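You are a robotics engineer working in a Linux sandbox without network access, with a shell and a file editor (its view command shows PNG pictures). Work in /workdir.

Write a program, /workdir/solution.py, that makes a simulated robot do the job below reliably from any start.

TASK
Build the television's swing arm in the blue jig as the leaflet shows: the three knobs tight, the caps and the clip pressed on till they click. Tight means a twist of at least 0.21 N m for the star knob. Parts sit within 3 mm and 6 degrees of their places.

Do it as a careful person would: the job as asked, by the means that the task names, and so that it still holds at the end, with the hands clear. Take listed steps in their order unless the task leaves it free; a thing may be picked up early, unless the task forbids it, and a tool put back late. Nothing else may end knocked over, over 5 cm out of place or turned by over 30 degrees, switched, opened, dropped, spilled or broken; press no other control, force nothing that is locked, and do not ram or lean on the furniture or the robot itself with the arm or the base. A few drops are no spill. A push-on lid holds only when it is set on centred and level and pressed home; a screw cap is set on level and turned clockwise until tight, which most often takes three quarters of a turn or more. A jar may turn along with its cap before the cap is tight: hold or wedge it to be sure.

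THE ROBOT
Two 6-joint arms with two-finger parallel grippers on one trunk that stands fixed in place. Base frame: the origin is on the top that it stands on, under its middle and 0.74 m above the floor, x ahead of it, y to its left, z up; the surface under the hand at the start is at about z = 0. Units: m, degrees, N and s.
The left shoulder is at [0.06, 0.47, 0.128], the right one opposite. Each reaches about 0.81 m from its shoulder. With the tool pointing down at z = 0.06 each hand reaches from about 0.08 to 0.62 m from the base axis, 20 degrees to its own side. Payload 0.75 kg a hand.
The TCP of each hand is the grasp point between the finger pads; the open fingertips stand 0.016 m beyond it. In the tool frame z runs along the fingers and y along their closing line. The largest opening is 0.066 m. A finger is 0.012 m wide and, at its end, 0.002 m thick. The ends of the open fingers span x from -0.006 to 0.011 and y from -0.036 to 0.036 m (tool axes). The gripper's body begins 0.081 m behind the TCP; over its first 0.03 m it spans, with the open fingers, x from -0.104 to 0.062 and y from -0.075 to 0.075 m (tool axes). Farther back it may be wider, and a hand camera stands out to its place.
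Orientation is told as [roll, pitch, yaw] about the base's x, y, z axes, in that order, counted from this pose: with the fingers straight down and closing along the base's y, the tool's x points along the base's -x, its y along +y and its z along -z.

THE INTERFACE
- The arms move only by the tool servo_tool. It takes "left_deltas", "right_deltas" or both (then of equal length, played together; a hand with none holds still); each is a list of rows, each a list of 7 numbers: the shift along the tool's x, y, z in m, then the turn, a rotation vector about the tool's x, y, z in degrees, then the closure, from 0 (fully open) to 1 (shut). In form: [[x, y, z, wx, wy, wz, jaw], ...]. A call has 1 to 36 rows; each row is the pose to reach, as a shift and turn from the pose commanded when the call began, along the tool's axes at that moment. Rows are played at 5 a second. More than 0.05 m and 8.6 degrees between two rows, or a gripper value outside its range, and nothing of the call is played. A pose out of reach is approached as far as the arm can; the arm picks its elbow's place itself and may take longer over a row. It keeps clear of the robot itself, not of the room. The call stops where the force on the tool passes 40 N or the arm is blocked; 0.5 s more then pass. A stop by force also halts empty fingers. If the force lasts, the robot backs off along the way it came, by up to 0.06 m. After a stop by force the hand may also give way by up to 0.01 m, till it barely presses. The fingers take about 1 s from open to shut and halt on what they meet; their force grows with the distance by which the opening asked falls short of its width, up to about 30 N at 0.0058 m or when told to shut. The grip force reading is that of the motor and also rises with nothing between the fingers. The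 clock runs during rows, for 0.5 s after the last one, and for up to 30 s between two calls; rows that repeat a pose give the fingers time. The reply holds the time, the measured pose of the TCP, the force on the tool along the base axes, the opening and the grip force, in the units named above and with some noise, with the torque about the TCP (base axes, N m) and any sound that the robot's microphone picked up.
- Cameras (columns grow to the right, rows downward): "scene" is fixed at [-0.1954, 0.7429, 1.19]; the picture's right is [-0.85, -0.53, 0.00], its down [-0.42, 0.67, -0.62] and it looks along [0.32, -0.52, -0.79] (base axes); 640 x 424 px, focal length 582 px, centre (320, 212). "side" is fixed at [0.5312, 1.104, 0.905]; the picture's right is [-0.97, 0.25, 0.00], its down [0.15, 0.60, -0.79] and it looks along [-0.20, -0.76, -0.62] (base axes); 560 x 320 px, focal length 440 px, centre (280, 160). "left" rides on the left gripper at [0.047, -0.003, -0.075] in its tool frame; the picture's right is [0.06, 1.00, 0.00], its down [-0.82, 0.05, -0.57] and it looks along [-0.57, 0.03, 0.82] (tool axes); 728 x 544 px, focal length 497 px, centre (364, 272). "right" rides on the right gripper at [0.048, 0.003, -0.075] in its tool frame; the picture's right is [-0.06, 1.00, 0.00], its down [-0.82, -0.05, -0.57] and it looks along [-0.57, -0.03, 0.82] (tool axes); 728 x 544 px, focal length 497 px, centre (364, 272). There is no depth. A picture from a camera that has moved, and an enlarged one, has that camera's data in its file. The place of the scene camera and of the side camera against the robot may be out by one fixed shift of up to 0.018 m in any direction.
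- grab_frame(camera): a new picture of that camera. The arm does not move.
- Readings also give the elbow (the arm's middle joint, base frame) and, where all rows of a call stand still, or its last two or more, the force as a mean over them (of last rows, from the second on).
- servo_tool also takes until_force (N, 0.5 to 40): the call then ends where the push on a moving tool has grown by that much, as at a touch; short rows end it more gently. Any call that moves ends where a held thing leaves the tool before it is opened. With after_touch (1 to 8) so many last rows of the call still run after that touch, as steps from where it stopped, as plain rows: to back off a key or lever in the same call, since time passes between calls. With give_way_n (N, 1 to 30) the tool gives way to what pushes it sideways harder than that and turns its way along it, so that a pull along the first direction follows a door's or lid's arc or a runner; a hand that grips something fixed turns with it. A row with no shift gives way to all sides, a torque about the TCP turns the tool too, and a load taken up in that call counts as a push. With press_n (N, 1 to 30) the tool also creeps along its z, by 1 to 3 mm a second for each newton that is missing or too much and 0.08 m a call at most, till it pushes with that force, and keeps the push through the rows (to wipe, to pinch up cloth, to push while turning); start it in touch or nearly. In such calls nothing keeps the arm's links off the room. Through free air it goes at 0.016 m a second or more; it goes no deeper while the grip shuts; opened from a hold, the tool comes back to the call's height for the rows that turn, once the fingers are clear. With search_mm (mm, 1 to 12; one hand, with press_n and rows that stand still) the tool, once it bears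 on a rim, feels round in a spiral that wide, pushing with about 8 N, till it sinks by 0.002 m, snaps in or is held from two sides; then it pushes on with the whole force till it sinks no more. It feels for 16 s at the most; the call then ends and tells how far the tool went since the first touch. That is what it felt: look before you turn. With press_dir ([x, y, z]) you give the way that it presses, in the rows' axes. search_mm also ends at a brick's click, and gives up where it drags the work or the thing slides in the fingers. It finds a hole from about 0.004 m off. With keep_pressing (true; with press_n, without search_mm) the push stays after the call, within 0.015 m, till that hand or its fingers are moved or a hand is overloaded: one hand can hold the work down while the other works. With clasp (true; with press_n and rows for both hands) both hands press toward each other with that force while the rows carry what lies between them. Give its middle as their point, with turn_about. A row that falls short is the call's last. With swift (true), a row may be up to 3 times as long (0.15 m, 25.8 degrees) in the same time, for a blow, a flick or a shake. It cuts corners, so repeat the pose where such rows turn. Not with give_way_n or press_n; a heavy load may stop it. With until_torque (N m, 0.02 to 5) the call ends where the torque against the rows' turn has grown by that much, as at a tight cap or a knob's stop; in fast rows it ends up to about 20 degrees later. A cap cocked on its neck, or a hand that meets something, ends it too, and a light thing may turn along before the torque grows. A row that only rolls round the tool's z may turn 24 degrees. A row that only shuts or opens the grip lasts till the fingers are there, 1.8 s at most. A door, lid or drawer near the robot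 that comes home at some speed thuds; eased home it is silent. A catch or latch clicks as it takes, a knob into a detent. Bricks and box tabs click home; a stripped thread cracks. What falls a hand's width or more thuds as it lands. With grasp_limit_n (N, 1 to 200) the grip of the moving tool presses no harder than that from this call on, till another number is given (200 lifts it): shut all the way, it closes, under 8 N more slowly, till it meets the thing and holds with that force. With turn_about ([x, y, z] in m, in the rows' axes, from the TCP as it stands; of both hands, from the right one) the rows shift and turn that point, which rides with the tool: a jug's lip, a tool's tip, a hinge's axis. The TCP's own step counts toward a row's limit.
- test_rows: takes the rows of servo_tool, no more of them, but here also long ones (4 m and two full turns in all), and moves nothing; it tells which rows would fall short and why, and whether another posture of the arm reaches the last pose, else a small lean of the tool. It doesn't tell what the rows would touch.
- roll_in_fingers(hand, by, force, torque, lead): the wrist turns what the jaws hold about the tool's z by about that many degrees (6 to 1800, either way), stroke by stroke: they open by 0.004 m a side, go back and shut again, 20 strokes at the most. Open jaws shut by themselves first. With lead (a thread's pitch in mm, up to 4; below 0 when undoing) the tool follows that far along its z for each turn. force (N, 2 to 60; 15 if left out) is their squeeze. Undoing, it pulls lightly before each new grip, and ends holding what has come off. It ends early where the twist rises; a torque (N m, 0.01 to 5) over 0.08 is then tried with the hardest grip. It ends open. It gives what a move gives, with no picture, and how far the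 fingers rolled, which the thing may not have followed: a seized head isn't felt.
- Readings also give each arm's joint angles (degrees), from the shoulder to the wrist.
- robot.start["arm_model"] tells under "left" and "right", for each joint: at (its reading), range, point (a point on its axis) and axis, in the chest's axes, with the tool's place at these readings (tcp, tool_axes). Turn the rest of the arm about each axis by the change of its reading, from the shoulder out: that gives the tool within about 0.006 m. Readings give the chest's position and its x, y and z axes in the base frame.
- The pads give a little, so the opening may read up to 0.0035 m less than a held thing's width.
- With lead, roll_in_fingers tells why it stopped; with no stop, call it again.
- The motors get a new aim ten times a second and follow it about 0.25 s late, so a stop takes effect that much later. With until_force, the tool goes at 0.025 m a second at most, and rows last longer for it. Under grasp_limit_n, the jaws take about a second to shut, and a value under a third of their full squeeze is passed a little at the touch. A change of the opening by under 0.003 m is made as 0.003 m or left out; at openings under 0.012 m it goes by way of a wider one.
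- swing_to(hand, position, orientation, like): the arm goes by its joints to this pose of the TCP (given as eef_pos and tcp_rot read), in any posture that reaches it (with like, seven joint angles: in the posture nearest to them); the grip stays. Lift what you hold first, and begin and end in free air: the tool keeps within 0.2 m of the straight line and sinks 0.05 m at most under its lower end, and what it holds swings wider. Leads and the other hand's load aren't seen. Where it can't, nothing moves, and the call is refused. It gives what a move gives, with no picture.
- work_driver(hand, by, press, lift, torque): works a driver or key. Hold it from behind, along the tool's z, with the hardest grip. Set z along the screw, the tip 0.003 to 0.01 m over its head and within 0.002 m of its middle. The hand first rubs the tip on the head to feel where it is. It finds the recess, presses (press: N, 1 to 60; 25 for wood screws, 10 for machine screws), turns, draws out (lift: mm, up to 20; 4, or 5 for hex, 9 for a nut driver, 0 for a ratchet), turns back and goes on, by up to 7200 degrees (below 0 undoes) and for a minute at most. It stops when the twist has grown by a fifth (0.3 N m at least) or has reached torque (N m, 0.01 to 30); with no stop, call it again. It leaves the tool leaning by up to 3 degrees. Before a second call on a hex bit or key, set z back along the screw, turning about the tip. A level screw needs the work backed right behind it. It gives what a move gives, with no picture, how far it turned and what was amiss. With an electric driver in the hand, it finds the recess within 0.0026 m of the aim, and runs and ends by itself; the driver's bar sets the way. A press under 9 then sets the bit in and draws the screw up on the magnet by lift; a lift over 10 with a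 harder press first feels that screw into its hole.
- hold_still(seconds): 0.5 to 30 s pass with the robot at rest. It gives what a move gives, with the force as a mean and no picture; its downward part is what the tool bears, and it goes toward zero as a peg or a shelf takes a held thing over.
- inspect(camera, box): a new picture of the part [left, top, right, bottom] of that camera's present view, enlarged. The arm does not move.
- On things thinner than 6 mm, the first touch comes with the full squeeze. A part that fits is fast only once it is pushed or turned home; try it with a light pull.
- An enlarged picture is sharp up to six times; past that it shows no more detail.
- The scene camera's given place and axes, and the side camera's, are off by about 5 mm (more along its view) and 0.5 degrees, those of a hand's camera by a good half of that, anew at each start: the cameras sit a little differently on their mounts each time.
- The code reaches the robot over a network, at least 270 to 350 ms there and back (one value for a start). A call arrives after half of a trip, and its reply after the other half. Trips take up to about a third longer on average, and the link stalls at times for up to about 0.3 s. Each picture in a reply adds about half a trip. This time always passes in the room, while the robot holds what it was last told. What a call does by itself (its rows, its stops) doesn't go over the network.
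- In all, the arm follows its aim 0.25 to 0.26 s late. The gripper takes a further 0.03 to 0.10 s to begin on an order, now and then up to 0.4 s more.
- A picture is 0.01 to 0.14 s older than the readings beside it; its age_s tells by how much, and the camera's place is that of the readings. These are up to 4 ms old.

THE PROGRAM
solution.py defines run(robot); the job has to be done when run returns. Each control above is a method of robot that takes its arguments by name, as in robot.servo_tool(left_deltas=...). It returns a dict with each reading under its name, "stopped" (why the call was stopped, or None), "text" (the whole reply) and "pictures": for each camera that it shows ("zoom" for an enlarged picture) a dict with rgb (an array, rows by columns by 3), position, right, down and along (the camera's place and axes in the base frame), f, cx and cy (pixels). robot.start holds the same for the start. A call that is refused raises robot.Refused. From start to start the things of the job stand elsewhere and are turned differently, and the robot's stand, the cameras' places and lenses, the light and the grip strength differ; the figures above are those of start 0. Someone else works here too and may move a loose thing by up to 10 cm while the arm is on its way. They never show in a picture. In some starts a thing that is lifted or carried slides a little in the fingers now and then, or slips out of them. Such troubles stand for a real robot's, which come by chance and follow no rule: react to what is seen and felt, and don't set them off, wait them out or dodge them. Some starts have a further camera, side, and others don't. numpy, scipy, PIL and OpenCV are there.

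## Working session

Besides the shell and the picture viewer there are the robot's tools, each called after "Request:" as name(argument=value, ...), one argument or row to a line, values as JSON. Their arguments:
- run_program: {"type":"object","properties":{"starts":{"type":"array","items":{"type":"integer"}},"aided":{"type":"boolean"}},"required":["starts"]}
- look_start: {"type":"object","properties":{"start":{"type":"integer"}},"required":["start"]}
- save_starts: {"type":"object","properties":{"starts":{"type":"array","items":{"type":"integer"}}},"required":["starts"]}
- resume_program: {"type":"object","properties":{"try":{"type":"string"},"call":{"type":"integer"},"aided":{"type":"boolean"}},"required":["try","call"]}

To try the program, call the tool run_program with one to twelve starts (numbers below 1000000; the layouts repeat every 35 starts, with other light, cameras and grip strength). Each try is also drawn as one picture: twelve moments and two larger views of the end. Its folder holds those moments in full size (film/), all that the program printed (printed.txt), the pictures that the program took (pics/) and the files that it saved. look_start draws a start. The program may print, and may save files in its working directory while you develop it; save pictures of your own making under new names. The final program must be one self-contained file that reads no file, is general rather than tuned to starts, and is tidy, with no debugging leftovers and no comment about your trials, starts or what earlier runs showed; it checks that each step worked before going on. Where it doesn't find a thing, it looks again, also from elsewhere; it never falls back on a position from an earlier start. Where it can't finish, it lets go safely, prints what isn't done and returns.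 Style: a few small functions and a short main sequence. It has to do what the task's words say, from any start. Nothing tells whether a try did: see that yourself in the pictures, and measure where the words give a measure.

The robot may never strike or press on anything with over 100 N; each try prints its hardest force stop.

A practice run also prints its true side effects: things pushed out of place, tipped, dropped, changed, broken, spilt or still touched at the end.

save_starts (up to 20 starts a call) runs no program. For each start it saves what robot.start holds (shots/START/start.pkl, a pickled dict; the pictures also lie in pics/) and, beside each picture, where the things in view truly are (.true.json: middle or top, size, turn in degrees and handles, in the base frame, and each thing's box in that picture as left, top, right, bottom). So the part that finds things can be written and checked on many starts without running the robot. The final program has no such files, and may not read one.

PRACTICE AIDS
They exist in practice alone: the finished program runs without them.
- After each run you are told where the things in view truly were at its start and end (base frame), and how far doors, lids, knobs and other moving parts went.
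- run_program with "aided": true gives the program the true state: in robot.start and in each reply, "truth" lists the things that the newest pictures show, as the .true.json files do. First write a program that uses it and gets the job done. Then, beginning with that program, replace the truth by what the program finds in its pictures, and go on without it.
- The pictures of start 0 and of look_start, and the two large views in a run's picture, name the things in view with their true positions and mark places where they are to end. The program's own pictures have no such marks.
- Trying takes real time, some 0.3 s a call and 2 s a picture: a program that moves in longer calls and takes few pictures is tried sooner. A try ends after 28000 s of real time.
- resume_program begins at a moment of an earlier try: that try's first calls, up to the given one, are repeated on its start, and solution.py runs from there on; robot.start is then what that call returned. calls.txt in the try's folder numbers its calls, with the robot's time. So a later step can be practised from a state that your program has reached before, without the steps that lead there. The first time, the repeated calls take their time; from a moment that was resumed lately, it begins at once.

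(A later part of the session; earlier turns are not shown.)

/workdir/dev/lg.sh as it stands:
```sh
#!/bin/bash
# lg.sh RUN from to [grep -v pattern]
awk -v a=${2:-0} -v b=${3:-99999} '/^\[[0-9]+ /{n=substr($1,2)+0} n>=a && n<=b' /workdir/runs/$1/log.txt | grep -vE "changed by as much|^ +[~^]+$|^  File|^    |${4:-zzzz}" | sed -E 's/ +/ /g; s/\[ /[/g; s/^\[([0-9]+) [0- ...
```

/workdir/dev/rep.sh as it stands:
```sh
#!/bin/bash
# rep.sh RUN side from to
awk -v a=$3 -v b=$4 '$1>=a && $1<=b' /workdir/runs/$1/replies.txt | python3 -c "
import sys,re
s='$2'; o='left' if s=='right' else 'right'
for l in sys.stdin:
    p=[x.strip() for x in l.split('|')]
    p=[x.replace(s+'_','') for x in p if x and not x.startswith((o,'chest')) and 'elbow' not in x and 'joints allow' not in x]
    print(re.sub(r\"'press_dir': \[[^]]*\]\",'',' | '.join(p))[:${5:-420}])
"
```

Request:
run_program(
  starts=[1,8],
  aided=true,
)

```text
start 1: the program ran to its end; ended at 2501 s after 1030 calls; force stops 2, the hardest at 40 N; side effects: none; picture: runs/029_start1/film.png
truly, at the start (base frame, m): nylon washer middle [0.18, -0.244, 0.02], turned 115.0 degrees; flanged bush middle [0.499, -0.111, 0.012], turned 97.0 degrees; long arm middle [0.37, 0.351, 0.035], turned -116.0 degrees; steel washer middle [0.238, -0.217, 0.02], turned 115.0 degrees; nylon washer middle [0.207, -0.302, 0.02], turned 115.0 degrees; flanged bush middle [0.592, -0.275, 0.012], turned -159.0 degrees; short arm middle [0.341, 0.544, 0.035], turned 0.0 degrees; steel washer middle [0.265, -0.275, 0.02], turned 115.0 degrees; nylon washer middle [0.234, -0.36, 0.02], turned 115.0 degrees; flanged bush middle [0.413, -0.254, 0.012], turned 30.0 degrees; swivel head middle [0.061, 0.32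, 0.02], turned -83.0 degrees; steel washer middle [0.292, -0.334, 0.02], turned 115.0 degrees; television plate middle [0.599, 0.355, 0.013], turned -103.0 degrees; star knob middle [0.441, 0.013, 0.009], turned 144.0 degrees; star knob middle [0.411, -0.158, 0.009], turned -22.0 degrees; star knob middle [0.455, -0.417, 0.009], turned 84.0 degrees
truly, at the end (base frame, m): nylon washer middle [0.353, -0.08, 0.095], turned 94.0 degrees; flanged bush middle [0.305, 0.019, 0.079], turned 128.0 degrees; long arm middle [0.322, 0.087, 0.076], turned -104.0 degrees; steel washer middle [0.353, -0.08, 0.124], turned 60.0 degrees; nylon washer middle [0.305, 0.019, 0.065], turned 141.0 degrees; flanged bush middle [0.353, -0.08, 0.108], turned -85.0 degrees; short arm middle [0.329, -0.031, 0.106], turned -65.0 degrees; steel washer middle [0.305, 0.019, 0.094], turned 156.0 degrees; nylon washer middle [0.339, 0.155, 0.036], turned -172.0 degrees; flanged bush middle [0.339, 0.155, 0.05], turned 118.0 degrees; swivel head middle [0.337, -0.092, 0.119], turned -142.0 degrees; steel washer middle [0.338, 0.154, 0.065], turned 164.0 degrees; television plate middle [0.315, -0.11, 0.13], turned -142.0 degrees; star knob middle [0.353, -0.08, 0.134], turned -164.0 degrees; star knob middle [0.305, 0.019, 0.105], turned -6.0 degrees; star knob middle [0.338, 0.155, 0.075], turned 160.0 degrees

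start 8: the program ran to its end; ended at 2581 s after 1040 calls; force stops 4, the hardest at 46 N; side effects: none; picture: runs/029_start8/film.png
truly, at the start (base frame, m): nylon washer middle [0.268, -0.211, 0.02], turned 95.0 degrees; flanged bush middle [0.092, -0.349, 0.012], turned -174.0 degrees; long arm middle [0.31, 0.459, 0.035], turned -178.0 degrees; steel washer middle [0.332, -0.205, 0.02], turned 95.0 degrees; nylon washer middle [0.274, -0.275, 0.02], turned 95.0 degrees; flanged bush middle [0.372, -0.429, 0.012], turned -110.0 degrees; short arm middle [0.199, 0.343, 0.035], turned -4.0 degrees; steel washer middle [0.338, -0.269, 0.02], turned 95.0 degrees; nylon washer middle [0.28, -0.338, 0.02], turned 95.0 degrees; flanged bush middle [0.442, -0.136, 0.012], turned 96.0 degrees; swivel head middle [0.334, 0.556, 0.02], turned 85.0 degrees; steel washer middle [0.344, -0.332, 0.02], turned 95.0 degrees; television plate middle [0.586, 0.481, 0.015], turned -178.0 degrees; star knob middle [0.642, -0.297, 0.009], turned 23.0 degrees; star knob middle [0.468, -0.224, 0.009], turned -116.0 degrees; star knob middle [0.514, -0.111, 0.009], turned 147.0 degrees
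truly, at the end (base frame, m): flanged bush middle [0.353, -0.031, 0.108], turned 65.0 degrees; long arm middle [0.321, 0.137, 0.076], turned -103.0 degrees; steel washer middle [0.305, 0.069, 0.094], turned 163.0 degrees; flanged bush middle [0.306, 0.069, 0.079], turned -64.0 degrees; short arm middle [0.329, 0.019, 0.106], turned -65.0 degrees; steel washer middle [0.337, 0.205, 0.065], turned 142.0 degrees; nylon washer middle [0.305, 0.068, 0.065], turned 145.0 degrees; flanged bush middle [0.338, 0.205, 0.05], turned 177.0 degrees; swivel head middle [0.337, -0.043, 0.119], turned -139.0 degrees; television plate middle [0.316, -0.062, 0.13], turned -140.0 degrees; star knob middle [0.305, 0.069, 0.105], turned 4.0 degrees; star knob middle [0.353, -0.031, 0.134], turned -11.0 degrees; star knob middle [0.338, 0.205, 0.075], turned 93.0 degrees; lock cap middle [0.306, -0.045, 0.136], turned -26.0 degrees; lock cap middle [0.33, -0.074, 0.136], turned 33.0 degrees; cable clip middle [0.321, 0.137, 0.063], turned 76.0 degrees
```

```bash
cd /workdir; python3 dev/sm.py 029; grep -E "TROUBLE|Traceback|STOPPED|SOUND|tip up|turn over" runs/029_start*/log.txt | cut -c1-220 | grep -v "torque against" | head -60; ls runs/029_start1
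```

```text
029_start1 [15] st2@353:wF. PL@645:ruwF{695 is held up}{697 has got lost}o{710 has got lost}{820 is in sight}{870 is in sight}o{877 has got lost}{980 is in sight}{1030 is in sight} !!<run_path>.Trouble: no plate is in sight
029_start8 [19] K1@215:rwSFS...{349 has got lost}rw. SA@482:w.. HD@668:rww. st3@731:F{744 above its post}gw. PL@850:ow. c1@914:wF. c2@943:wF. OK
runs/029_start1/log.txt:[272 635s] STOPPED stopped in row 16 (left hand): the torque grew by the amount asked
runs/029_start1/log.txt:[302 716s] STOPPED stopped in row 15 (right hand): it sank and bears again, or is held from two sides
runs/029_start1/log.txt:[348 828s] STOPPED stopped in row 10 (left hand): it sank and bears again, or is held from two sides
runs/029_start1/log.txt:[370 897s] STOPPED stopped in row 15 (right hand): the force on the tool passed its limit at 40 N (the readings are from after the stop)
runs/029_start1/log.txt:[431 1046s] STOPPED stopped in row 3 (right hand): the torque grew by the amount asked
runs/029_start1/log.txt:[639 1561s] STOPPED stopped in row 7 (right hand): the torque grew by the amount asked
runs/029_start1/log.txt:[672 1636s] tip up -7.6126 11.4998
runs/029_start1/log.txt:[685 1684s] STOPPED stopped in row 15 (right hand): it sank and bears again, or is held from two sides
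runs/029_start1/log.txt:[695 1702s] STOPPED stopped in row 4 (right hand): the force on the tool passed its limit at 40 N (the readings are from after the stop)
runs/029_start1/log.txt:[695 1702s] TROUBLE the right arm is held up
runs/029_start1/log.txt:[697 1706s] TROUBLE the plate has got lost
runs/029_start1/log.txt:[704 1723s] turn over [(np.float64(-7.3), 'right', 43, 62), (np.float64(-7.2), 'right', 43, 62)]
runs/029_start1/log.txt:[710 1747s] TROUBLE the plate has got lost
runs/029_start1/log.txt:[820 1988s] TROUBLE no plate is in sight
runs/029_start1/log.txt:[870 2109s] TROUBLE no plate is in sight
runs/029_start1/log.txt:[870 2109s] turn over [(np.float64(-8.8), 'left', 57, 62), (np.float64(-8.8), 'left', 57, 62), (np.float64(-7.6), 'left', 47, 62), (np.float64(-7.7), 'left', 47, 54)]
runs/029_start1/log.txt:[877 2157s] TROUBLE the plate has got lost
runs/029_start1/log.txt:[980 2380s] TROUBLE no plate is in sight
runs/029_start1/log.txt:[1030 2500s] TROUBLE no plate is in sight
runs/029_start1/log.txt:[1030 2500s] Traceback (most recent call last):
runs/029_start8/log.txt:[94 204s] STOPPED stopped in row 15 (left hand): it sank and bears again, or is held from two sides
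runs/029_start8/log.txt:[249 571s] STOPPED stopped in row 15 (left hand): it sank and bears again, or is held from two sides
runs/029_start8/log.txt:[255 584s] STOPPED stopped in row 4 (left hand): the torque grew by the amount asked
runs/029_start8/log.txt:[267 603s] STOPPED stopped in row 9 (left hand): the held thing left the tool
runs/029_start8/log.txt:[318 743s] STOPPED stopped in row 10 (left hand): the force on the tool passed its limit at 46 N (the readings are from after the stop)
runs/029_start8/log.txt:[323 750s] STOPPED stopped in row 5 (left hand): the held thing left the tool
runs/029_start8/log.txt:[349 797s] TROUBLE the knob has got lost
runs/029_start8/log.txt:[391 901s] STOPPED stopped in row 15 (left hand): it sank and bears again, or is held from two sides
runs/029_start8/log.txt:[421 979s] STOPPED stopped in row 15 (left hand): the torque grew by the amount asked
runs/029_start8/log.txt:[474 1122s] STOPPED stopped in row 15 (right hand): it sank and bears again, or is held from two sides
runs/029_start8/log.txt:[508 1203s] STOPPED stopped in row 10 (left hand): it sank and bears again, or is held from two sides
runs/029_start8/log.txt:[532 1268s] STOPPED stopped in row 15 (right hand): it sank and bears again, or is held from two sides
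runs/029_start8/log.txt:[606 1435s] STOPPED stopped in row 16 (left hand): the torque grew by the amount asked
runs/029_start8/log.txt:[660 1582s] STOPPED stopped in row 15 (right hand): it sank and bears again, or is held from two sides
runs/029_start8/log.txt:[711 1723s] STOPPED stopped in row 15 (right hand): it sank and bears again, or is held from two sides
runs/029_start8/log.txt:[726 1789s] STOPPED stopped in row 15 (right hand): it sank and bears again, or is held from two sides
runs/029_start8/log.txt:[744 1829s] STOPPED stopped in row 4 (right hand): the force on the tool passed its limit at 40 N (the readings are from after the stop)
runs/029_start8/log.txt:[744 1829s] TROUBLE the steel washer is held up above its post
runs/029_start8/log.txt:[769 1886s] STOPPED stopped in row 15 (right hand): it sank and bears again, or is held from two sides
runs/029_start8/log.txt:[809 1987s] STOPPED stopped in row 15 (right hand): it sank and bears again, or is held from two sides
runs/029_start8/log.txt:[843 2071s] STOPPED stopped in row 14 (right hand): the torque grew by the amount asked
runs/029_start8/log.txt:[850 2084s] turn over [(np.float64(-12.4), 'left', 48, 62), (np.float64(-11.3), 'left', 48, 62), (np.float64(-9.9), 'left', 55, 62), (np.float64(-10.0), 'left', 55, 62)]
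runs/029_start8/log.txt:[903 2233s] STOPPED stopped in row 15 (left hand): it sank and bears again, or is held from two sides
runs/029_start8/log.txt:[930 2309s] STOPPED stopped in row 15 (left hand): the force on the tool passed its limit at 40 N (the readings are from after the stop)
runs/029_start8/log.txt:[941 2331s] SOUND heard: snap
runs/029_start8/log.txt:[961 2393s] STOPPED stopped in row 15 (left hand): the force on the tool passed its limit at 40 N (the readings are from after the stop)
runs/029_start8/log.txt:[973 2416s] SOUND heard: snap
runs/029_start8/log.txt:[1027 2555s] STOPPED stopped in row 15 (left hand): it sank and bears again, or is held from two sides
runs/029_start8/log.txt:[1037 2573s] SOUND heard: snap
calls.txt
dbg
film
film.png
log.txt
pics
printed.txt
replies.txt
solution.py
state
survey.pkl
views
```

View /workdir/runs/029_start1/film.png

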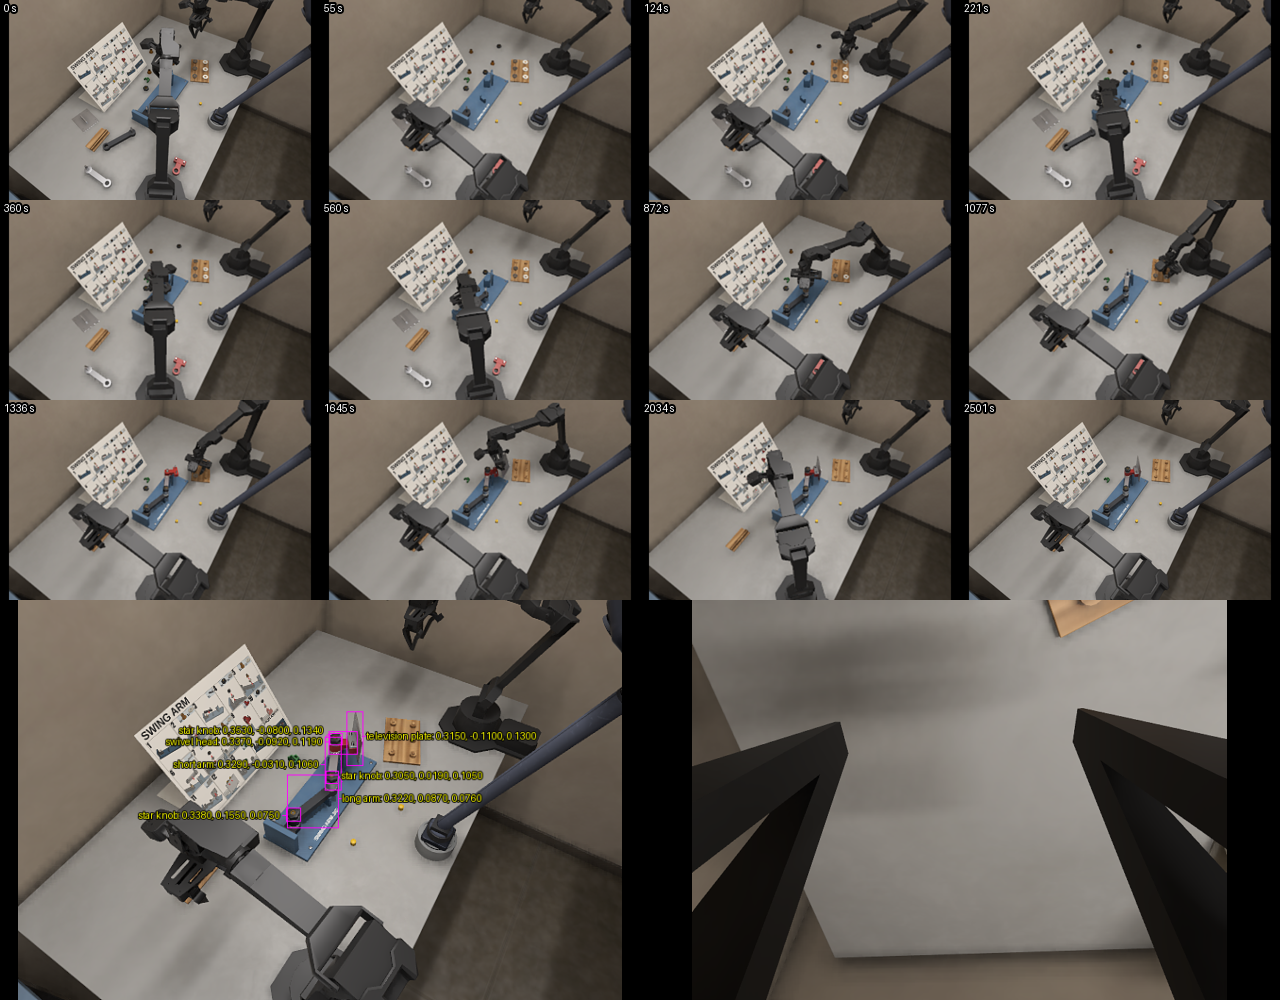

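```bash
cd /workdir; dev/lg.sh 029_start1 640 712 | cut -c1-200; dev/rep.sh 029_start1 right 680 697 
```

```text
640 twist 0.45 -28.1024
643 vantage [(0, 0, 2.0)]
645 a_stack 0.469 [0.6 -0.6 0.1 -0.3 0. -1.5]
645 b_sits 0.719 [0. -0.1 -0.4 -1.2 0.7 18.3] [0.72, 0.72, 0.71]
645 TRUE star knob [0.353, -0.08, 0.134] -164.0 tilt 0 [0.125, 0.143] ERR [-0.1 2.1 0.5]
645 SAVED 15 built
645 step plate left -5.56 [0.601 0.362 0.017] 0.7152 [0.174 0.007 0.017] 0.0 [-75.588 30.265 85.063 -2.554 64.513 -136.088]
649 a_take 0.748 [-1.7 -0.7 0.1 -0.4 -0.2 -0.4]
651 stage [-1.6 -1.1 -0.5 0.1 0.8 -0.1]
652 width 0.0556 [-0.5 -1.2 -0.3 -0.1 0. -0.1]
656 a_held 0.725 [-0.6 0.1 -0.2 0.6 0.1 0. ]
656 TRUE television plate [0.169, 0.005, 0.059] -33.0 tilt 90 [0.044, 0.073] 
658 stage [0.5 -0.1 5.5 0.1 0. 0.1]
659 laid [0.7 -0.5 -0.4 -0. 0. 0.1]
661 step plate right -4.32 final [0.174 0.007 0.017] 60.0 [0.317 -0.112 0.121] 30.0 [51.813 45.24 43.699 4.69 122.892 11.409]
666 a_take 0.7783 [0.2 -5. -3.9 -1. -0.2 0.3]
668 stage [1.7 -0.3 4.9 -0.1 0.2 -0.4]
671 width 0.0556 [1.7 1. -0.4 0.3 0.1 -0.6]
672 tip up -7.6126 11.4998
676 tool 12.274 17.0044 0.0001
676 vantage [(40, -18, 1.8)]
678 a_held 0.5624 [-0.9 0.1 2.3 0.2 -5. 0.6]
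678 TRUE television plate [0.271, -0.122, 0.155] -141.0 tilt 4 [0.106, 0.204] 
678 tool 4.682 22.0427 0.0022
678 b_work 0.56 [0.2 1.1 -0.6 0.1 -0. -1.7]
682 stage [0.1 -0.7 4.6 -0.1 0.3 -0.1]
684 wiggled [-0.9 -0.9 -0.4 -0.7 0.3 0. ]
685 STOPPED  it sank and bears again, or is held from two sides
685 pressed [324.667 -105.164 137.183] [4.2 7.8 5.8] [-1.24, -1.55, 4.75]
685 down search [1.7 1.3 3.9 -0.9 0.7 0.5]
686 a_held 0.5645 [0.2 -0.1 -0.5 0.2 -0. 0.1]
686 TRUE television plate [0.316, -0.109, 0.135] -142.0 tilt 1 [0.087, 0.183] 
686 DOWN plate [2.2 1.2 4.2 -1. 0.5 0.7]
687 pressed [324.664 -105.259 137.087] [-1.8 -2.8 1. ] [5.12, 6.18, 6.66]
688 eased [324.562 -105.671 137.361] [1.4 1.9 1.9]
688 down [1.8 0.7 4.6 -1.1 0.5 0.7]
689 a_held 0.5603 [0. 0. -0.1 0. 0. 0. ]
689 TRUE television plate [0.316, -0.109, 0.135] -142.0 tilt 1 [0.087, 0.184] 
689 DOWN plate [2.2 0.8 4.4 -1. 0.4 0.7]
690 pressed [324.763 -105.356 137.191] [-5.3 -7.1 -1.5] [4.18, 4.2, 6.27]
691 eased [324.97 -105.458 137.595] [2.2 3.2 1.5]
691 down [2.2 1. 4.9 -1. 0.4 0.7]
692 a_held 0.5646 [-0. 0. 0. -0. -0. 0.]
692 TRUE television plate [0.316, -0.109, 0.136] -142.0 tilt 1 [0.087, 0.184] 
692 DOWN plate [2.5 1.1 4.8 -0.9 0.3 0.7]
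694 vantage [(0, 0, 2.0)]
695 STOPPED  the force on the tool passed its limit at 40 N (the readings are from after the stop)
695 TROUBLE the right arm is held up
695 step plate right -1.55 final [0.317 -0.112 0.121] 15.0 [0.317 -0.112 0.121] 15.0 [52.971 31.44 64.014 1.299 101.692 10.793]
697 a_take 0.3518 [-5.8 -4.2 -0.2 -1.2 1. -3.3]
697 TROUBLE the plate has got lost
704 plate [([-0.002, -0.205, 0.019], 0.52)]
704 turn over [(np.float64(-7.3), 'right', 43, 62), (np.float64(-7.2), 'right', 43, 62)]
706 a_pinch [66.112 8.769 120.477 33.351 82.351 -46.402]
708 pinch [0.9 -0.5 -0.4 0.1 0.1 -0.2] [2. 2.8 5. ]
710 TROUBLE the plate has got lost
680 servo_tool {'deltas': 3} clock: 1663.1 | eef_pos: [0.3252, -0.1082, 0.1703] | tcp_rot: [-1.7, 22.9, 40.2] | ft_force: [-15.2, -17.4, -8.6] | moment: [0.24, -0.27, -0.06] | width: 0.0556 | grasp_force: 31.1 | joint angles: [52.4, 36.5, 0.0, 49.6, 3.4, 116.7, 12.7] | stops so far: 1, the hardest at 40 N
681 servo_tool {'deltas': 4} clock: 1664.8 | eef_pos: [0.3278, -0.1091, 0.1614] | tcp_rot: [-1.7, 23.1, 39.9] | ft_force: [1.6, 3.7, 5.0] | moment: [-0.18, 0.22, 0.01] | width: 0.0556 | grasp_force: 32.5 | joint angles: [52.0, 36.8, 0.0, 50.8, 3.4, 115.4, 12.6] | stops so far: 1, the hardest at 40 N
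682 servo_tool {'deltas': 2} clock: 1666.1 | eef_pos: [0.3265, -0.1096, 0.1559] | tcp_rot: [-1.8, 23.6, 40.1] | ft_force: [2.5, 4.4, 5.7] | moment: [-0.21, 0.16, 0.01] | width: 0.0556 | grasp_force: 31.4 | joint angles: [52.2, 36.9, 0.0, 51.8, 3.3, 114.8, 12.5] | stops so far: 1, the hardest at 40 N
683 servo_tool {'deltas': 2} clock: 1667.4 | eef_pos: [0.3256, -0.1097, 0.151] | tcp_rot: [-2.1, 23.9, 40.1] | ft_force: [3.0, 2.2, 4.2] | moment: [-0.21, 0.18, 0.0] | width: 0.0556 | grasp_force: 31.7 | joint angles: [52.3, 37.0, 0.0, 52.6, 3.1, 114.2, 12.5] | stops so far: 1, the hardest at 40 N
684 servo_tool {'deltas': 30} clock: 1674.3 | eef_pos: [0.3258, -0.1093, 0.1495] | tcp_rot: [-2.5, 24.7, 39.9] | ft_force: [6.6, 8.0, 17.0] | moment: [-0.24, 0.21, 0.01] | width: 0.0556 | grasp_force: 31.6 | joint angles: [52.4, 37.9, 0.0, 51.5, 3.0, 115.2, 12.6] | stops so far: 1, the hardest at 40 N
685 servo_tool {'deltas': 15, 'press_n': 2, , 'search_mm': 4} clock: 1683.8 | eef_pos: [0.3285, -0.107, 0.1378] | tcp_rot: [-2.3, 25.2, 40.5] | ft_force: [4.2, 7.8, 5.8] | mean force: [-1.24, -1.55, 4.75] | moment: [-0.06, 0.19, -0.02] | width: 0.0556 | grasp_force: 32.1 | joint angles: [52.3, 39.4, 0.0, 51.4, 3.0, 114.4, 11.8] | the right tool went since the first touch: [0.0029, 0.0021, -0.0119] | stops so far: 1, 
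686 grab_frame {'camera': 'right'} taken
687 servo_tool {'deltas': 15, 'press_n': 2, } clock: 1688.5 | eef_pos: [0.3285, -0.1071, 0.1377] | tcp_rot: [-2.3, 25.1, 40.6] | ft_force: [-1.8, -2.8, 1.0] | mean force: [5.12, 6.18, 6.66] | moment: [0.44, -0.11, -0.07] | width: 0.0556 | grasp_force: 31.5 | joint angles: [52.3, 39.3, 0.0, 51.6, 3.0, 114.2, 11.7] | stops so far: 1, the hardest at 40 N
688 servo_tool {'deltas': 1, 'until_force': 0.5} clock: 1689.8 | eef_pos: [0.3284, -0.1075, 0.138] | tcp_rot: [-2.4, 25.2, 40.6] | ft_force: [1.4, 1.9, 1.9] | moment: [-0.15, 0.26, 0.05] | width: 0.0556 | grasp_force: 32.3 | joint angles: [52.3, 39.3, 0.0, 51.5, 2.9, 114.4, 11.8] | stops so far: 1, the hardest at 40 N | stopped in row 1 (right hand): the force on the tool changed by as much as was asked; the commande
689 grab_frame {'camera': 'right'} taken
690 servo_tool {'deltas': 15, 'press_n': 2, } clock: 1694.5 | eef_pos: [0.3286, -0.1072, 0.1378] | tcp_rot: [-2.3, 25.0, 40.7] | ft_force: [-5.3, -7.1, -1.5] | mean force: [4.18, 4.2, 6.27] | moment: [0.37, -0.13, 0.0] | width: 0.0556 | grasp_force: 32.3 | joint angles: [52.3, 39.2, 0.0, 51.6, 2.9, 114.2, 11.6] | stops so far: 1, the hardest at 40 N
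691 servo_tool {'deltas': 1, 'until_force': 0.5} clock: 1695.8 | eef_pos: [0.3288, -0.1073, 0.1382] | tcp_rot: [-2.3, 25.0, 40.6] | ft_force: [2.2, 3.2, 1.5] | moment: [-0.13, 0.23, 0.05] | width: 0.0556 | grasp_force: 32.0 | joint angles: [52.3, 39.2, 0.0, 51.5, 2.9, 114.3, 11.7] | stops so far: 1, the hardest at 40 N | stopped in row 1 (right hand): the force on the tool changed by as much as was asked; the command
692 grab_frame {'camera': 'right'} taken
693 servo_tool {'deltas': 1} clock: 1697.9 | eef_pos: [0.3287, -0.1074, 0.1383] | tcp_rot: [-2.3, 25.1, 40.6] | ft_force: [-9.9, -13.5, -4.1] | mean force: [-6.55, -8.54, -3.05] | moment: [0.21, -0.22, 0.02] | width: 0.0656 | grasp_force: 0.1 | joint angles: [52.3, 39.3, 0.0, 51.4, 2.9, 114.4, 11.7] | stops so far: 1, the hardest at 40 N
694 servo_tool {'deltas': 5} clock: 1699.8 | eef_pos: [0.3259, -0.1113, 0.1757] | tcp_rot: [-2.6, 25.3, 40.3] | ft_force: [0.1, -0.7, -7.0] | moment: [0.21, -0.23, 0.0] | width: 0.0656 | grasp_force: 0.1 | joint angles: [52.3, 38.5, 0.0, 45.6, 2.9, 121.2, 12.3] | stops so far: 1, the hardest at 40 N
695 servo_tool {'deltas': 14} clock: 1701.5 | eef_pos: [0.3233, -0.1213, 0.1919] | tcp_rot: [-2.2, 23.4, 40.2] | ft_force: [-13.9, -16.8, -6.7] | moment: [-0.27, 0.14, -0.02] | width: 0.0656 | grasp_force: 0.0 | joint angles: [51.9, 34.2, 0.0, 49.6, 2.8, 119.6, 12.0] | stops so far: 2, the hardest at 40 N | stopped in row 4 (right hand): the force on the tool passed its limit at 40 N (the readings are from after the 
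696 servo_tool {'deltas': 13} clock: 1705.6 | eef_pos: [0.3363, -0.1026, 0.1742] | tcp_rot: [-2.1, 16.0, 41.7] | ft_force: [2.6, 2.1, 6.6] | moment: [-0.18, 0.23, -0.03] | width: 0.0656 | grasp_force: 0.0 | joint angles: [52.6, 33.6, 0.0, 52.4, 1.1, 110.1, 10.9] | stops so far: 2, the hardest at 40 N
697 grab_frame {'camera': 'right'} taken
```

```bash
cd /workdir; dev/lg.sh 029_start1 352 385 | cut -c1-200; dev/rep.sh 029_start1 right 364 373
```

```text
353 a_stack 0.7156 [0.1 1.9 0.3 -0.5 -0.4 0. ]
353 b_sits 0.7919 [-0. 0.1 0.6 -0.3 -0.2 -0.1] [0.79, 0.79, 0.43]
353 TRUE short arm [0.329, -0.03, 0.106] -64.0 tilt 0 [0.07, 0.141] ERR [0.1 2.7 1.3]
353 SAVED 8 built
353 step steel washer right -0.53 final [0.268 -0.279 0.019] 0.6428 [0.305 0.017 0.091] 0.0 [63.695 45.251 43.562 -2.036 93.706 -54.944]
356 a_take 0.7796 [-4.2 -6. 1.3 0.1 0. -0.3]
358 stage [0.1 -0.3 4.6 -0.1 0.2 0.1]
360 width 0.0289 [-0.3 -1. -1.4 -0. -0. -0.2]
361 tool 15.0405 0.0456 0.0028
361 vantage [(20, 18, 1.81)]
364 a_held 0.6803 [0.3 0. 0.5 0.4 0.2 -0. ]
364 TRUE steel washer [0.283, 0.031, 0.121] 157.0 tilt 1 [0.119, 0.124] 
364 tool 14.122 0.4036 0.0032
364 b_work 0.7184 [0.9 -0.2 0.3 0.6 -0.3 -0.5]
367 stage [2.2 -0.2 3.3 0.1 -0.3 -0.1]
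368 again [0.8 -1.5 -0.1 -0.3 0.1 0.1]
369 wiggled [-0.7 -1.1 5.8 0.2 -0. 0.2]
370 STOPPED  the force on the tool passed its limit at 40 N (the readings are from after the stop)
370 pressed [306.15 17.729 107.075] [5.7 11.1 6.5] [0.01, 3.68, 5.4]
370 down search [1.1 -0.1 1.5 0.4 0.7 0.6]
371 a_held 0.7851 [0.2 0. -0.3 0.7 2.5 -0. ]
371 TRUE steel washer [0.306, 0.02, 0.096] 157.0 tilt 1 [0.094, 0.098] 
371 DOWN steel washer [0.7 0.3 1.8 -1.3 -0.9 0.7]
373 vantage [(0, 0, 2.0)]
375 a_stack 0.6245 [1.4 -0.4 0.6 -0.1 0. -0. ]
375 b_sits 0.5993 [0.2 0. 0.3 -0.4 0.1 0. ] [0.6, 0.52, 0.43]
375 TRUE steel washer [0.306, 0.02, 0.094] 156.0 tilt 0 [0.092, 0.096] ERR [1.3 3.3 0.5]
375 SAVED 9 built
375 step knob right -0.11 final [0.412 -0.161 0. ] 0.4208 [0.305 0.017 0.095] 0.0 [63.488 44.827 42.566 -2.036 95.125 4.85 ]
378 a_take 0.8649 [-0.9 -0.5 0.4 0. 0.6 0. ]
380 stage [-1.7 -0.8 4.4 0.2 -0.1 -0.1]
382 width 0.0316 [-2.2 -1.4 -2. -0.2 0.1 0.3]
383 tool 14.1722 0.204 0.0024
383 vantage [(-80, 0, 1.68)]
385 a_held 0.6725 [0.1 0. 0.2 -0.2 0.5 0.3]
385 TRUE star knob [0.262, -0.045, 0.145] 55.0 tilt 1 [0.136, 0.154] 
385 tool 15.3787 0.6026 0.0024
385 b_work 0.6021 [0.9 -0.3 0. 0.2 0.4 -0.6]
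364 grab_frame {'camera': 'right'} taken
365 servo_tool {'deltas': 6} clock: 867.7 | eef_pos: [0.3089, 0.0146, 0.1394] | tcp_rot: [0.3, 2.4, 117.7] | ft_force: [4.2, 9.3, -1.6] | moment: [0.12, -0.2, -0.04] | width: 0.0289 | grasp_force: 31.8 | joint angles: [63.5, 44.7, 0.0, 37.8, -1.8, 99.2, -54.5]
366 servo_tool {'deltas': 3} clock: 869.2 | eef_pos: [0.3094, 0.0156, 0.1373] | tcp_rot: [0.2, 2.0, 117.7] | ft_force: [8.2, 16.5, 2.7] | moment: [-0.29, 0.05, -0.05] | width: 0.0289 | grasp_force: 31.7 | joint angles: [63.4, 44.6, 0.0, 38.3, -1.6, 98.4, -54.6]
367 servo_tool {'deltas': 4} clock: 870.9 | eef_pos: [0.3117, 0.0153, 0.127] | tcp_rot: [0.0, 2.3, 117.7] | ft_force: [13.2, 25.5, 4.9] | moment: [-0.19, 0.2, 0.03] | width: 0.0289 | grasp_force: 32.2 | joint angles: [63.3, 44.5, 0.0, 40.5, -1.9, 96.4, -54.6]
368 servo_tool {'deltas': 1} clock: 872.0 | eef_pos: [0.3104, 0.014, 0.1237] | tcp_rot: [0.5, 2.5, 117.9] | ft_force: [9.8, 16.7, 0.7] | moment: [-0.02, -0.09, 0.01] | width: 0.0289 | grasp_force: 31.8 | joint angles: [63.3, 44.4, 0.0, 41.3, -1.8, 96.2, -54.8]
369 servo_tool {'deltas': 30} clock: 878.8 | eef_pos: [0.3088, 0.0143, 0.1285] | tcp_rot: [0.6, 2.4, 118.0] | ft_force: [2.9, 6.6, 0.5] | moment: [-0.31, 0.02, -0.04] | width: 0.0289 | grasp_force: 31.9 | joint angles: [63.4, 44.4, 0.0, 40.4, -1.7, 97.1, -54.8]
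370 servo_tool {'deltas': 15, 'press_n': 2, , 'search_mm': 4} clock: 897.0 | eef_pos: [0.3108, 0.0152, 0.1046] | tcp_rot: [1.2, 1.8, 118.6] | ft_force: [5.7, 11.1, 6.5] | mean force: [0.01, 3.68, 5.4] | moment: [-0.28, 0.0, -0.03] | width: 0.0289 | grasp_force: 31.9 | joint angles: [63.0, 44.6, 0.0, 44.5, -0.8, 92.9, -55.7] | the right tool went since the first touch: [0.0014, 0.0003, 0.0] | stops so far: 1, the hard
371 grab_frame {'camera': 'right'} taken
372 servo_tool {'deltas': 1} clock: 899.0 | eef_pos: [0.3109, 0.0156, 0.1046] | tcp_rot: [1.1, 1.7, 118.6] | ft_force: [3.7, 8.0, 3.1] | mean force: [5.01, 10.71, 4.1] | moment: [-0.28, 0.11, 0.0] | width: 0.0378 | grasp_force: 0.0 | joint angles: [63.0, 44.6, 0.0, 44.5, -0.8, 92.8, -55.7] | stops so far: 1, the hardest at 40 N
373 servo_tool {'deltas': 7} clock: 901.3 | eef_pos: [0.3108, 0.016, 0.1497] | tcp_rot: [0.4, 1.2, 118.2] | ft_force: [-9.6, -21.1, -7.5] | moment: [0.27, -0.14, 0.03] | width: 0.0378 | grasp_force: 0.0 | joint angles: [63.0, 45.2, 0.0, 34.8, -0.8, 101.0, -55.4] | stops so far: 1, the hardest at 40 N
```

```bash
cd /workdir; dev/lg.sh 029_start8 236 350 "stroke" | cut -c1-160; dev/rep.sh 029_start8 left 250 268 230
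```

```text
237 stage [0.1 0.3 3.9 -0.1 -0.2 -0.1]
239 width 0.0297 [0. 1.3 -3.7 0.2 -0.1 0.1]
240 tool 51.9256 0.1922 0.0024
240 vantage [(20, -18, 1.84)]
242 a_held 0.7515 [-0.7 0.2 0.1 0.4 0.1 1. ]
242 TRUE star knob [0.344, 0.178, 0.121] -105.0 tilt 2 [0.111, 0.13] 
242 tool 51.7802 0.6059 0.0024
242 b_work 0.6921 [-0.8 0.3 0.3 0.3 -0.2 -1.1]
245 stage [-0.5 0.1 6.1 0. -0.5 0.1]
248 wiggled [-2.7 1.8 -0.9 0.5 -0. 0.3]
249 STOPPED  it sank and bears again, or is held from two sides
249 pressed [331.462 211.665 89.709] [0.1 0. 1.2] [2.18, -2.41, 7.68]
249 down search [-4.2 4.7 7. 0.8 -0.7 0.3]
250 a_held 0.5298 [-2.6 -0.7 -4.2 1.2 -31.6 2.9]
250 TRUE star knob [0.332, 0.21, 0.087] -116.0 tilt 41 [0.066, 0.107] 
250 DOWN knob [-2.8 2.6 10.9 -22. -22.6 -3.4]
255 STOPPED  the torque grew by the amount asked
256 twist 0.14 -94.8716
257 twist 0.08 -91.7448
258 twist 0.19 -89.205
259 twist 0.26 -86.2926
260 twist 0.09 -82.8437
261 twist 0.1 -79.8456
262 twist 0.21 -77.2685
263 twist 0.21 -74.3933
267 STOPPED  the held thing left the tool
268 twist 0.0 37.8358
269 twist -0.01 41.0339
270 twist 0.04 43.862
271 twist 0.05 46.9963
272 twist 0.01 50.2349
273 twist 0.05 52.9232
274 twist 0.05 55.9229
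275 twist 0.05 59.2615
318 STOPPED  the force on the tool passed its limit at 46 N (the readings are from after the stop)
323 STOPPED  the held thing left the tool
324 twist 0.07 75.6753
325 twist 0.01 79.0984
326 twist -0.01 81.8641
327 twist -0.01 85.0496
328 twist 0.04 87.681
329 twist 0.05 90.7581
330 twist 0.07 93.7194
331 twist -0.01 97.0583
342 vantage [(0, 0, 2.0)]
345 a_stack 0.3322 [-0.7 0.9 -0.4 -0.2 -0.3 -0.2]
345 b_sits 0.3807 [-0.7 -0.8 -10.1 0.8 2.7 25.2] [0.38, 0.3, 0.25]
345 TRUE star knob [0.388, 0.209, 0.021] 26.0 tilt 180 [0.012, 0.029] ERR [49.7 3.1 -53.5]
345 vantage [(20, 0, 1.92)]
347 a_stack 0.3715 [-0.7 0.2 -0.4 -0. -0. -0.4]
347 b_sits 0.3822 [-1. 0.5 -10.2 0.9 1.2 -17. ] [0.38, 0.31, 0.28]
347 TRUE star knob [0.388, 0.209, 0.021] 26.0 tilt 180 [0.012, 0.029] ERR [49.7 3.1 -53.5]
347 vantage [(-20, 0, 1.92)]
349 a_stack 0.4118 [-0.4 0.1 -0.2 -0.3 0. -0.3]
349 b_sits 0.4119 [1. -1.3 -10.6 -0.9 -1.9 -0.2] [0.41, 0.28, 0.28]
349 TRUE star knob [0.388, 0.209, 0.021] 26.0 tilt 180 [0.012, 0.029] ERR [49.7 3.1 -53.5]
349 TROUBLE the knob has got lost
250 grab_frame {'camera': 'left'} taken
251 servo_tool {'deltas': 8, 'until_torque': 0.25} clock: 575.3 | eef_pos: [0.3442, 0.2137, 0.0948] | tcp_rot: [-0.9, 3.2, 162.2] | ft_force: [16.5, -4.7, -4.9] | moment: [0.33, -0.13, 0.28] | width: 0.0294 | grasp_force: 23.1 | j
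252 servo_tool {'deltas': 1} clock: 576.5 | eef_pos: [0.3326, 0.209, 0.0931] | tcp_rot: [-0.3, 1.4, 160.2] | ft_force: [4.5, -4.4, 1.5] | mean force: [7.84, -3.46, -0.17] | moment: [-0.08, -0.21, -0.01] | width: 0.0443 | grasp_for
253 servo_tool {'deltas': 14} clock: 580.1 | eef_pos: [0.3311, 0.2091, 0.0932] | tcp_rot: [-1.3, 0.1, 99.5] | ft_force: [2.0, -1.4, 0.9] | moment: [-0.07, 0.0, 0.05] | width: 0.0443 | grasp_force: 0.1 | joint angles: [44.4, 7.9, 0
254 servo_tool {'deltas': 1} clock: 581.8 | eef_pos: [0.3344, 0.2105, 0.0931] | tcp_rot: [-1.7, 0.3, 100.2] | ft_force: [1.3, 2.1, -0.7] | mean force: [1.44, 0.35, -0.58] | moment: [-0.24, -0.28, -0.05] | width: 0.0073 | grasp_for
255 servo_tool {'deltas': 16, 'until_torque': 0.25} clock: 583.7 | eef_pos: [0.3424, 0.2125, 0.0933] | tcp_rot: [-2.5, -1.8, 52.2] | ft_force: [0.0, 1.0, -0.5] | moment: [-0.2, -0.29, -0.12] | width: 0.0067 | grasp_force: 23.2 | j
256 servo_tool {'deltas': 2} clock: 585.0 | eef_pos: [0.3427, 0.2124, 0.0933] | tcp_rot: [-2.5, -2.0, 50.4] | ft_force: [4.6, -2.9, 0.8] | moment: [0.2, 0.3, 0.14] | width: 0.0065 | grasp_force: 23.8 | joint angles: [43.4, 8.0, 0.
257 servo_tool {'deltas': 2} clock: 586.2 | eef_pos: [0.3431, 0.212, 0.0935] | tcp_rot: [-2.5, -2.0, 47.4] | ft_force: [6.0, -6.3, 0.8] | moment: [0.34, 0.18, 0.08] | width: 0.0062 | grasp_force: 23.2 | joint angles: [43.3, 8.0, 0
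258 servo_tool {'deltas': 2} clock: 587.4 | eef_pos: [0.3436, 0.2117, 0.0936] | tcp_rot: [-2.6, -2.3, 44.7] | ft_force: [2.0, -0.9, -0.2] | moment: [0.28, 0.18, 0.19] | width: 0.0062 | grasp_force: 22.9 | joint angles: [43.5, 8.0,
259 servo_tool {'deltas': 2} clock: 588.6 | eef_pos: [0.3442, 0.2118, 0.0935] | tcp_rot: [-2.6, -2.5, 41.8] | ft_force: [6.3, -3.7, 0.5] | moment: [0.22, 0.25, 0.26] | width: 0.0059 | grasp_force: 22.5 | joint angles: [43.4, 8.0, 
260 servo_tool {'deltas': 2} clock: 589.9 | eef_pos: [0.3445, 0.2113, 0.0937] | tcp_rot: [-2.6, -2.6, 38.4] | ft_force: [6.3, -4.6, -5.8] | moment: [0.32, 0.09, 0.09] | width: 0.0057 | grasp_force: 23.4 | joint angles: [43.4, 8.0,
261 servo_tool {'deltas': 2} clock: 591.1 | eef_pos: [0.345, 0.211, 0.0937] | tcp_rot: [-2.7, -2.8, 35.4] | ft_force: [5.3, -5.0, -0.6] | moment: [0.33, 0.09, 0.1] | width: 0.0054 | grasp_force: 23.2 | joint angles: [43.4, 8.0, 0.
262 servo_tool {'deltas': 2} clock: 592.3 | eef_pos: [0.3456, 0.2107, 0.0938] | tcp_rot: [-2.7, -2.9, 32.9] | ft_force: [4.6, -2.6, -2.6] | moment: [0.21, 0.14, 0.21] | width: 0.0051 | grasp_force: 22.6 | joint angles: [43.4, 8.1,
263 servo_tool {'deltas': 2} clock: 593.5 | eef_pos: [0.346, 0.2103, 0.0938] | tcp_rot: [-2.7, -3.1, 30.0] | ft_force: [4.8, -3.4, -1.9] | moment: [0.21, 0.13, 0.21] | width: 0.0049 | grasp_force: 22.6 | joint angles: [43.4, 8.1, 
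264 servo_tool {'deltas': 1} clock: 595.1 | eef_pos: [0.344, 0.2114, 0.0936] | tcp_rot: [-2.0, -3.0, 29.2] | ft_force: [3.3, -2.7, 0.6] | mean force: [3.26, -2.3, -1.78] | moment: [-0.21, -0.28, -0.01] | width: 0.0437 | grasp_forc
265 servo_tool {'deltas': 3} clock: 596.5 | eef_pos: [0.3426, 0.2115, 0.0935] | tcp_rot: [-3.2, 0.0, 88.3] | ft_force: [1.6, -1.9, -0.2] | moment: [-0.19, -0.17, -0.02] | width: 0.0437 | grasp_force: 0.1 | joint angles: [43.6, 8.1
266 servo_tool {'deltas': 1} clock: 598.1 | eef_pos: [0.3359, 0.2112, 0.0928] | tcp_rot: [-2.0, -0.1, 88.2] | ft_force: [-3.1, -1.5, 8.7] | mean force: [-1.18, -1.65, 6.05] | moment: [0.23, 0.62, -0.02] | width: 0.0076 | grasp_for
267 servo_tool {'deltas': 15, 'until_torque': 0.25} clock: 602.9 | eef_pos: [0.3395, 0.1914, 0.0942] | tcp_rot: [3.2, -3.8, -81.1] | ft_force: [-0.8, 0.1, -1.0] | moment: [-0.05, -0.16, -0.01] | width: 0.0 | grasp_force: 18.3 | jo
268 servo_tool {'deltas': 2} clock: 604.2 | eef_pos: [0.3396, 0.1914, 0.0942] | tcp_rot: [3.4, -3.6, -83.3] | ft_force: [-3.8, 4.3, -3.4] | moment: [-0.31, -0.21, 0.0] | width: 0.0 | grasp_force: 18.0 | joint angles: [45.2, 8.6, 0
```

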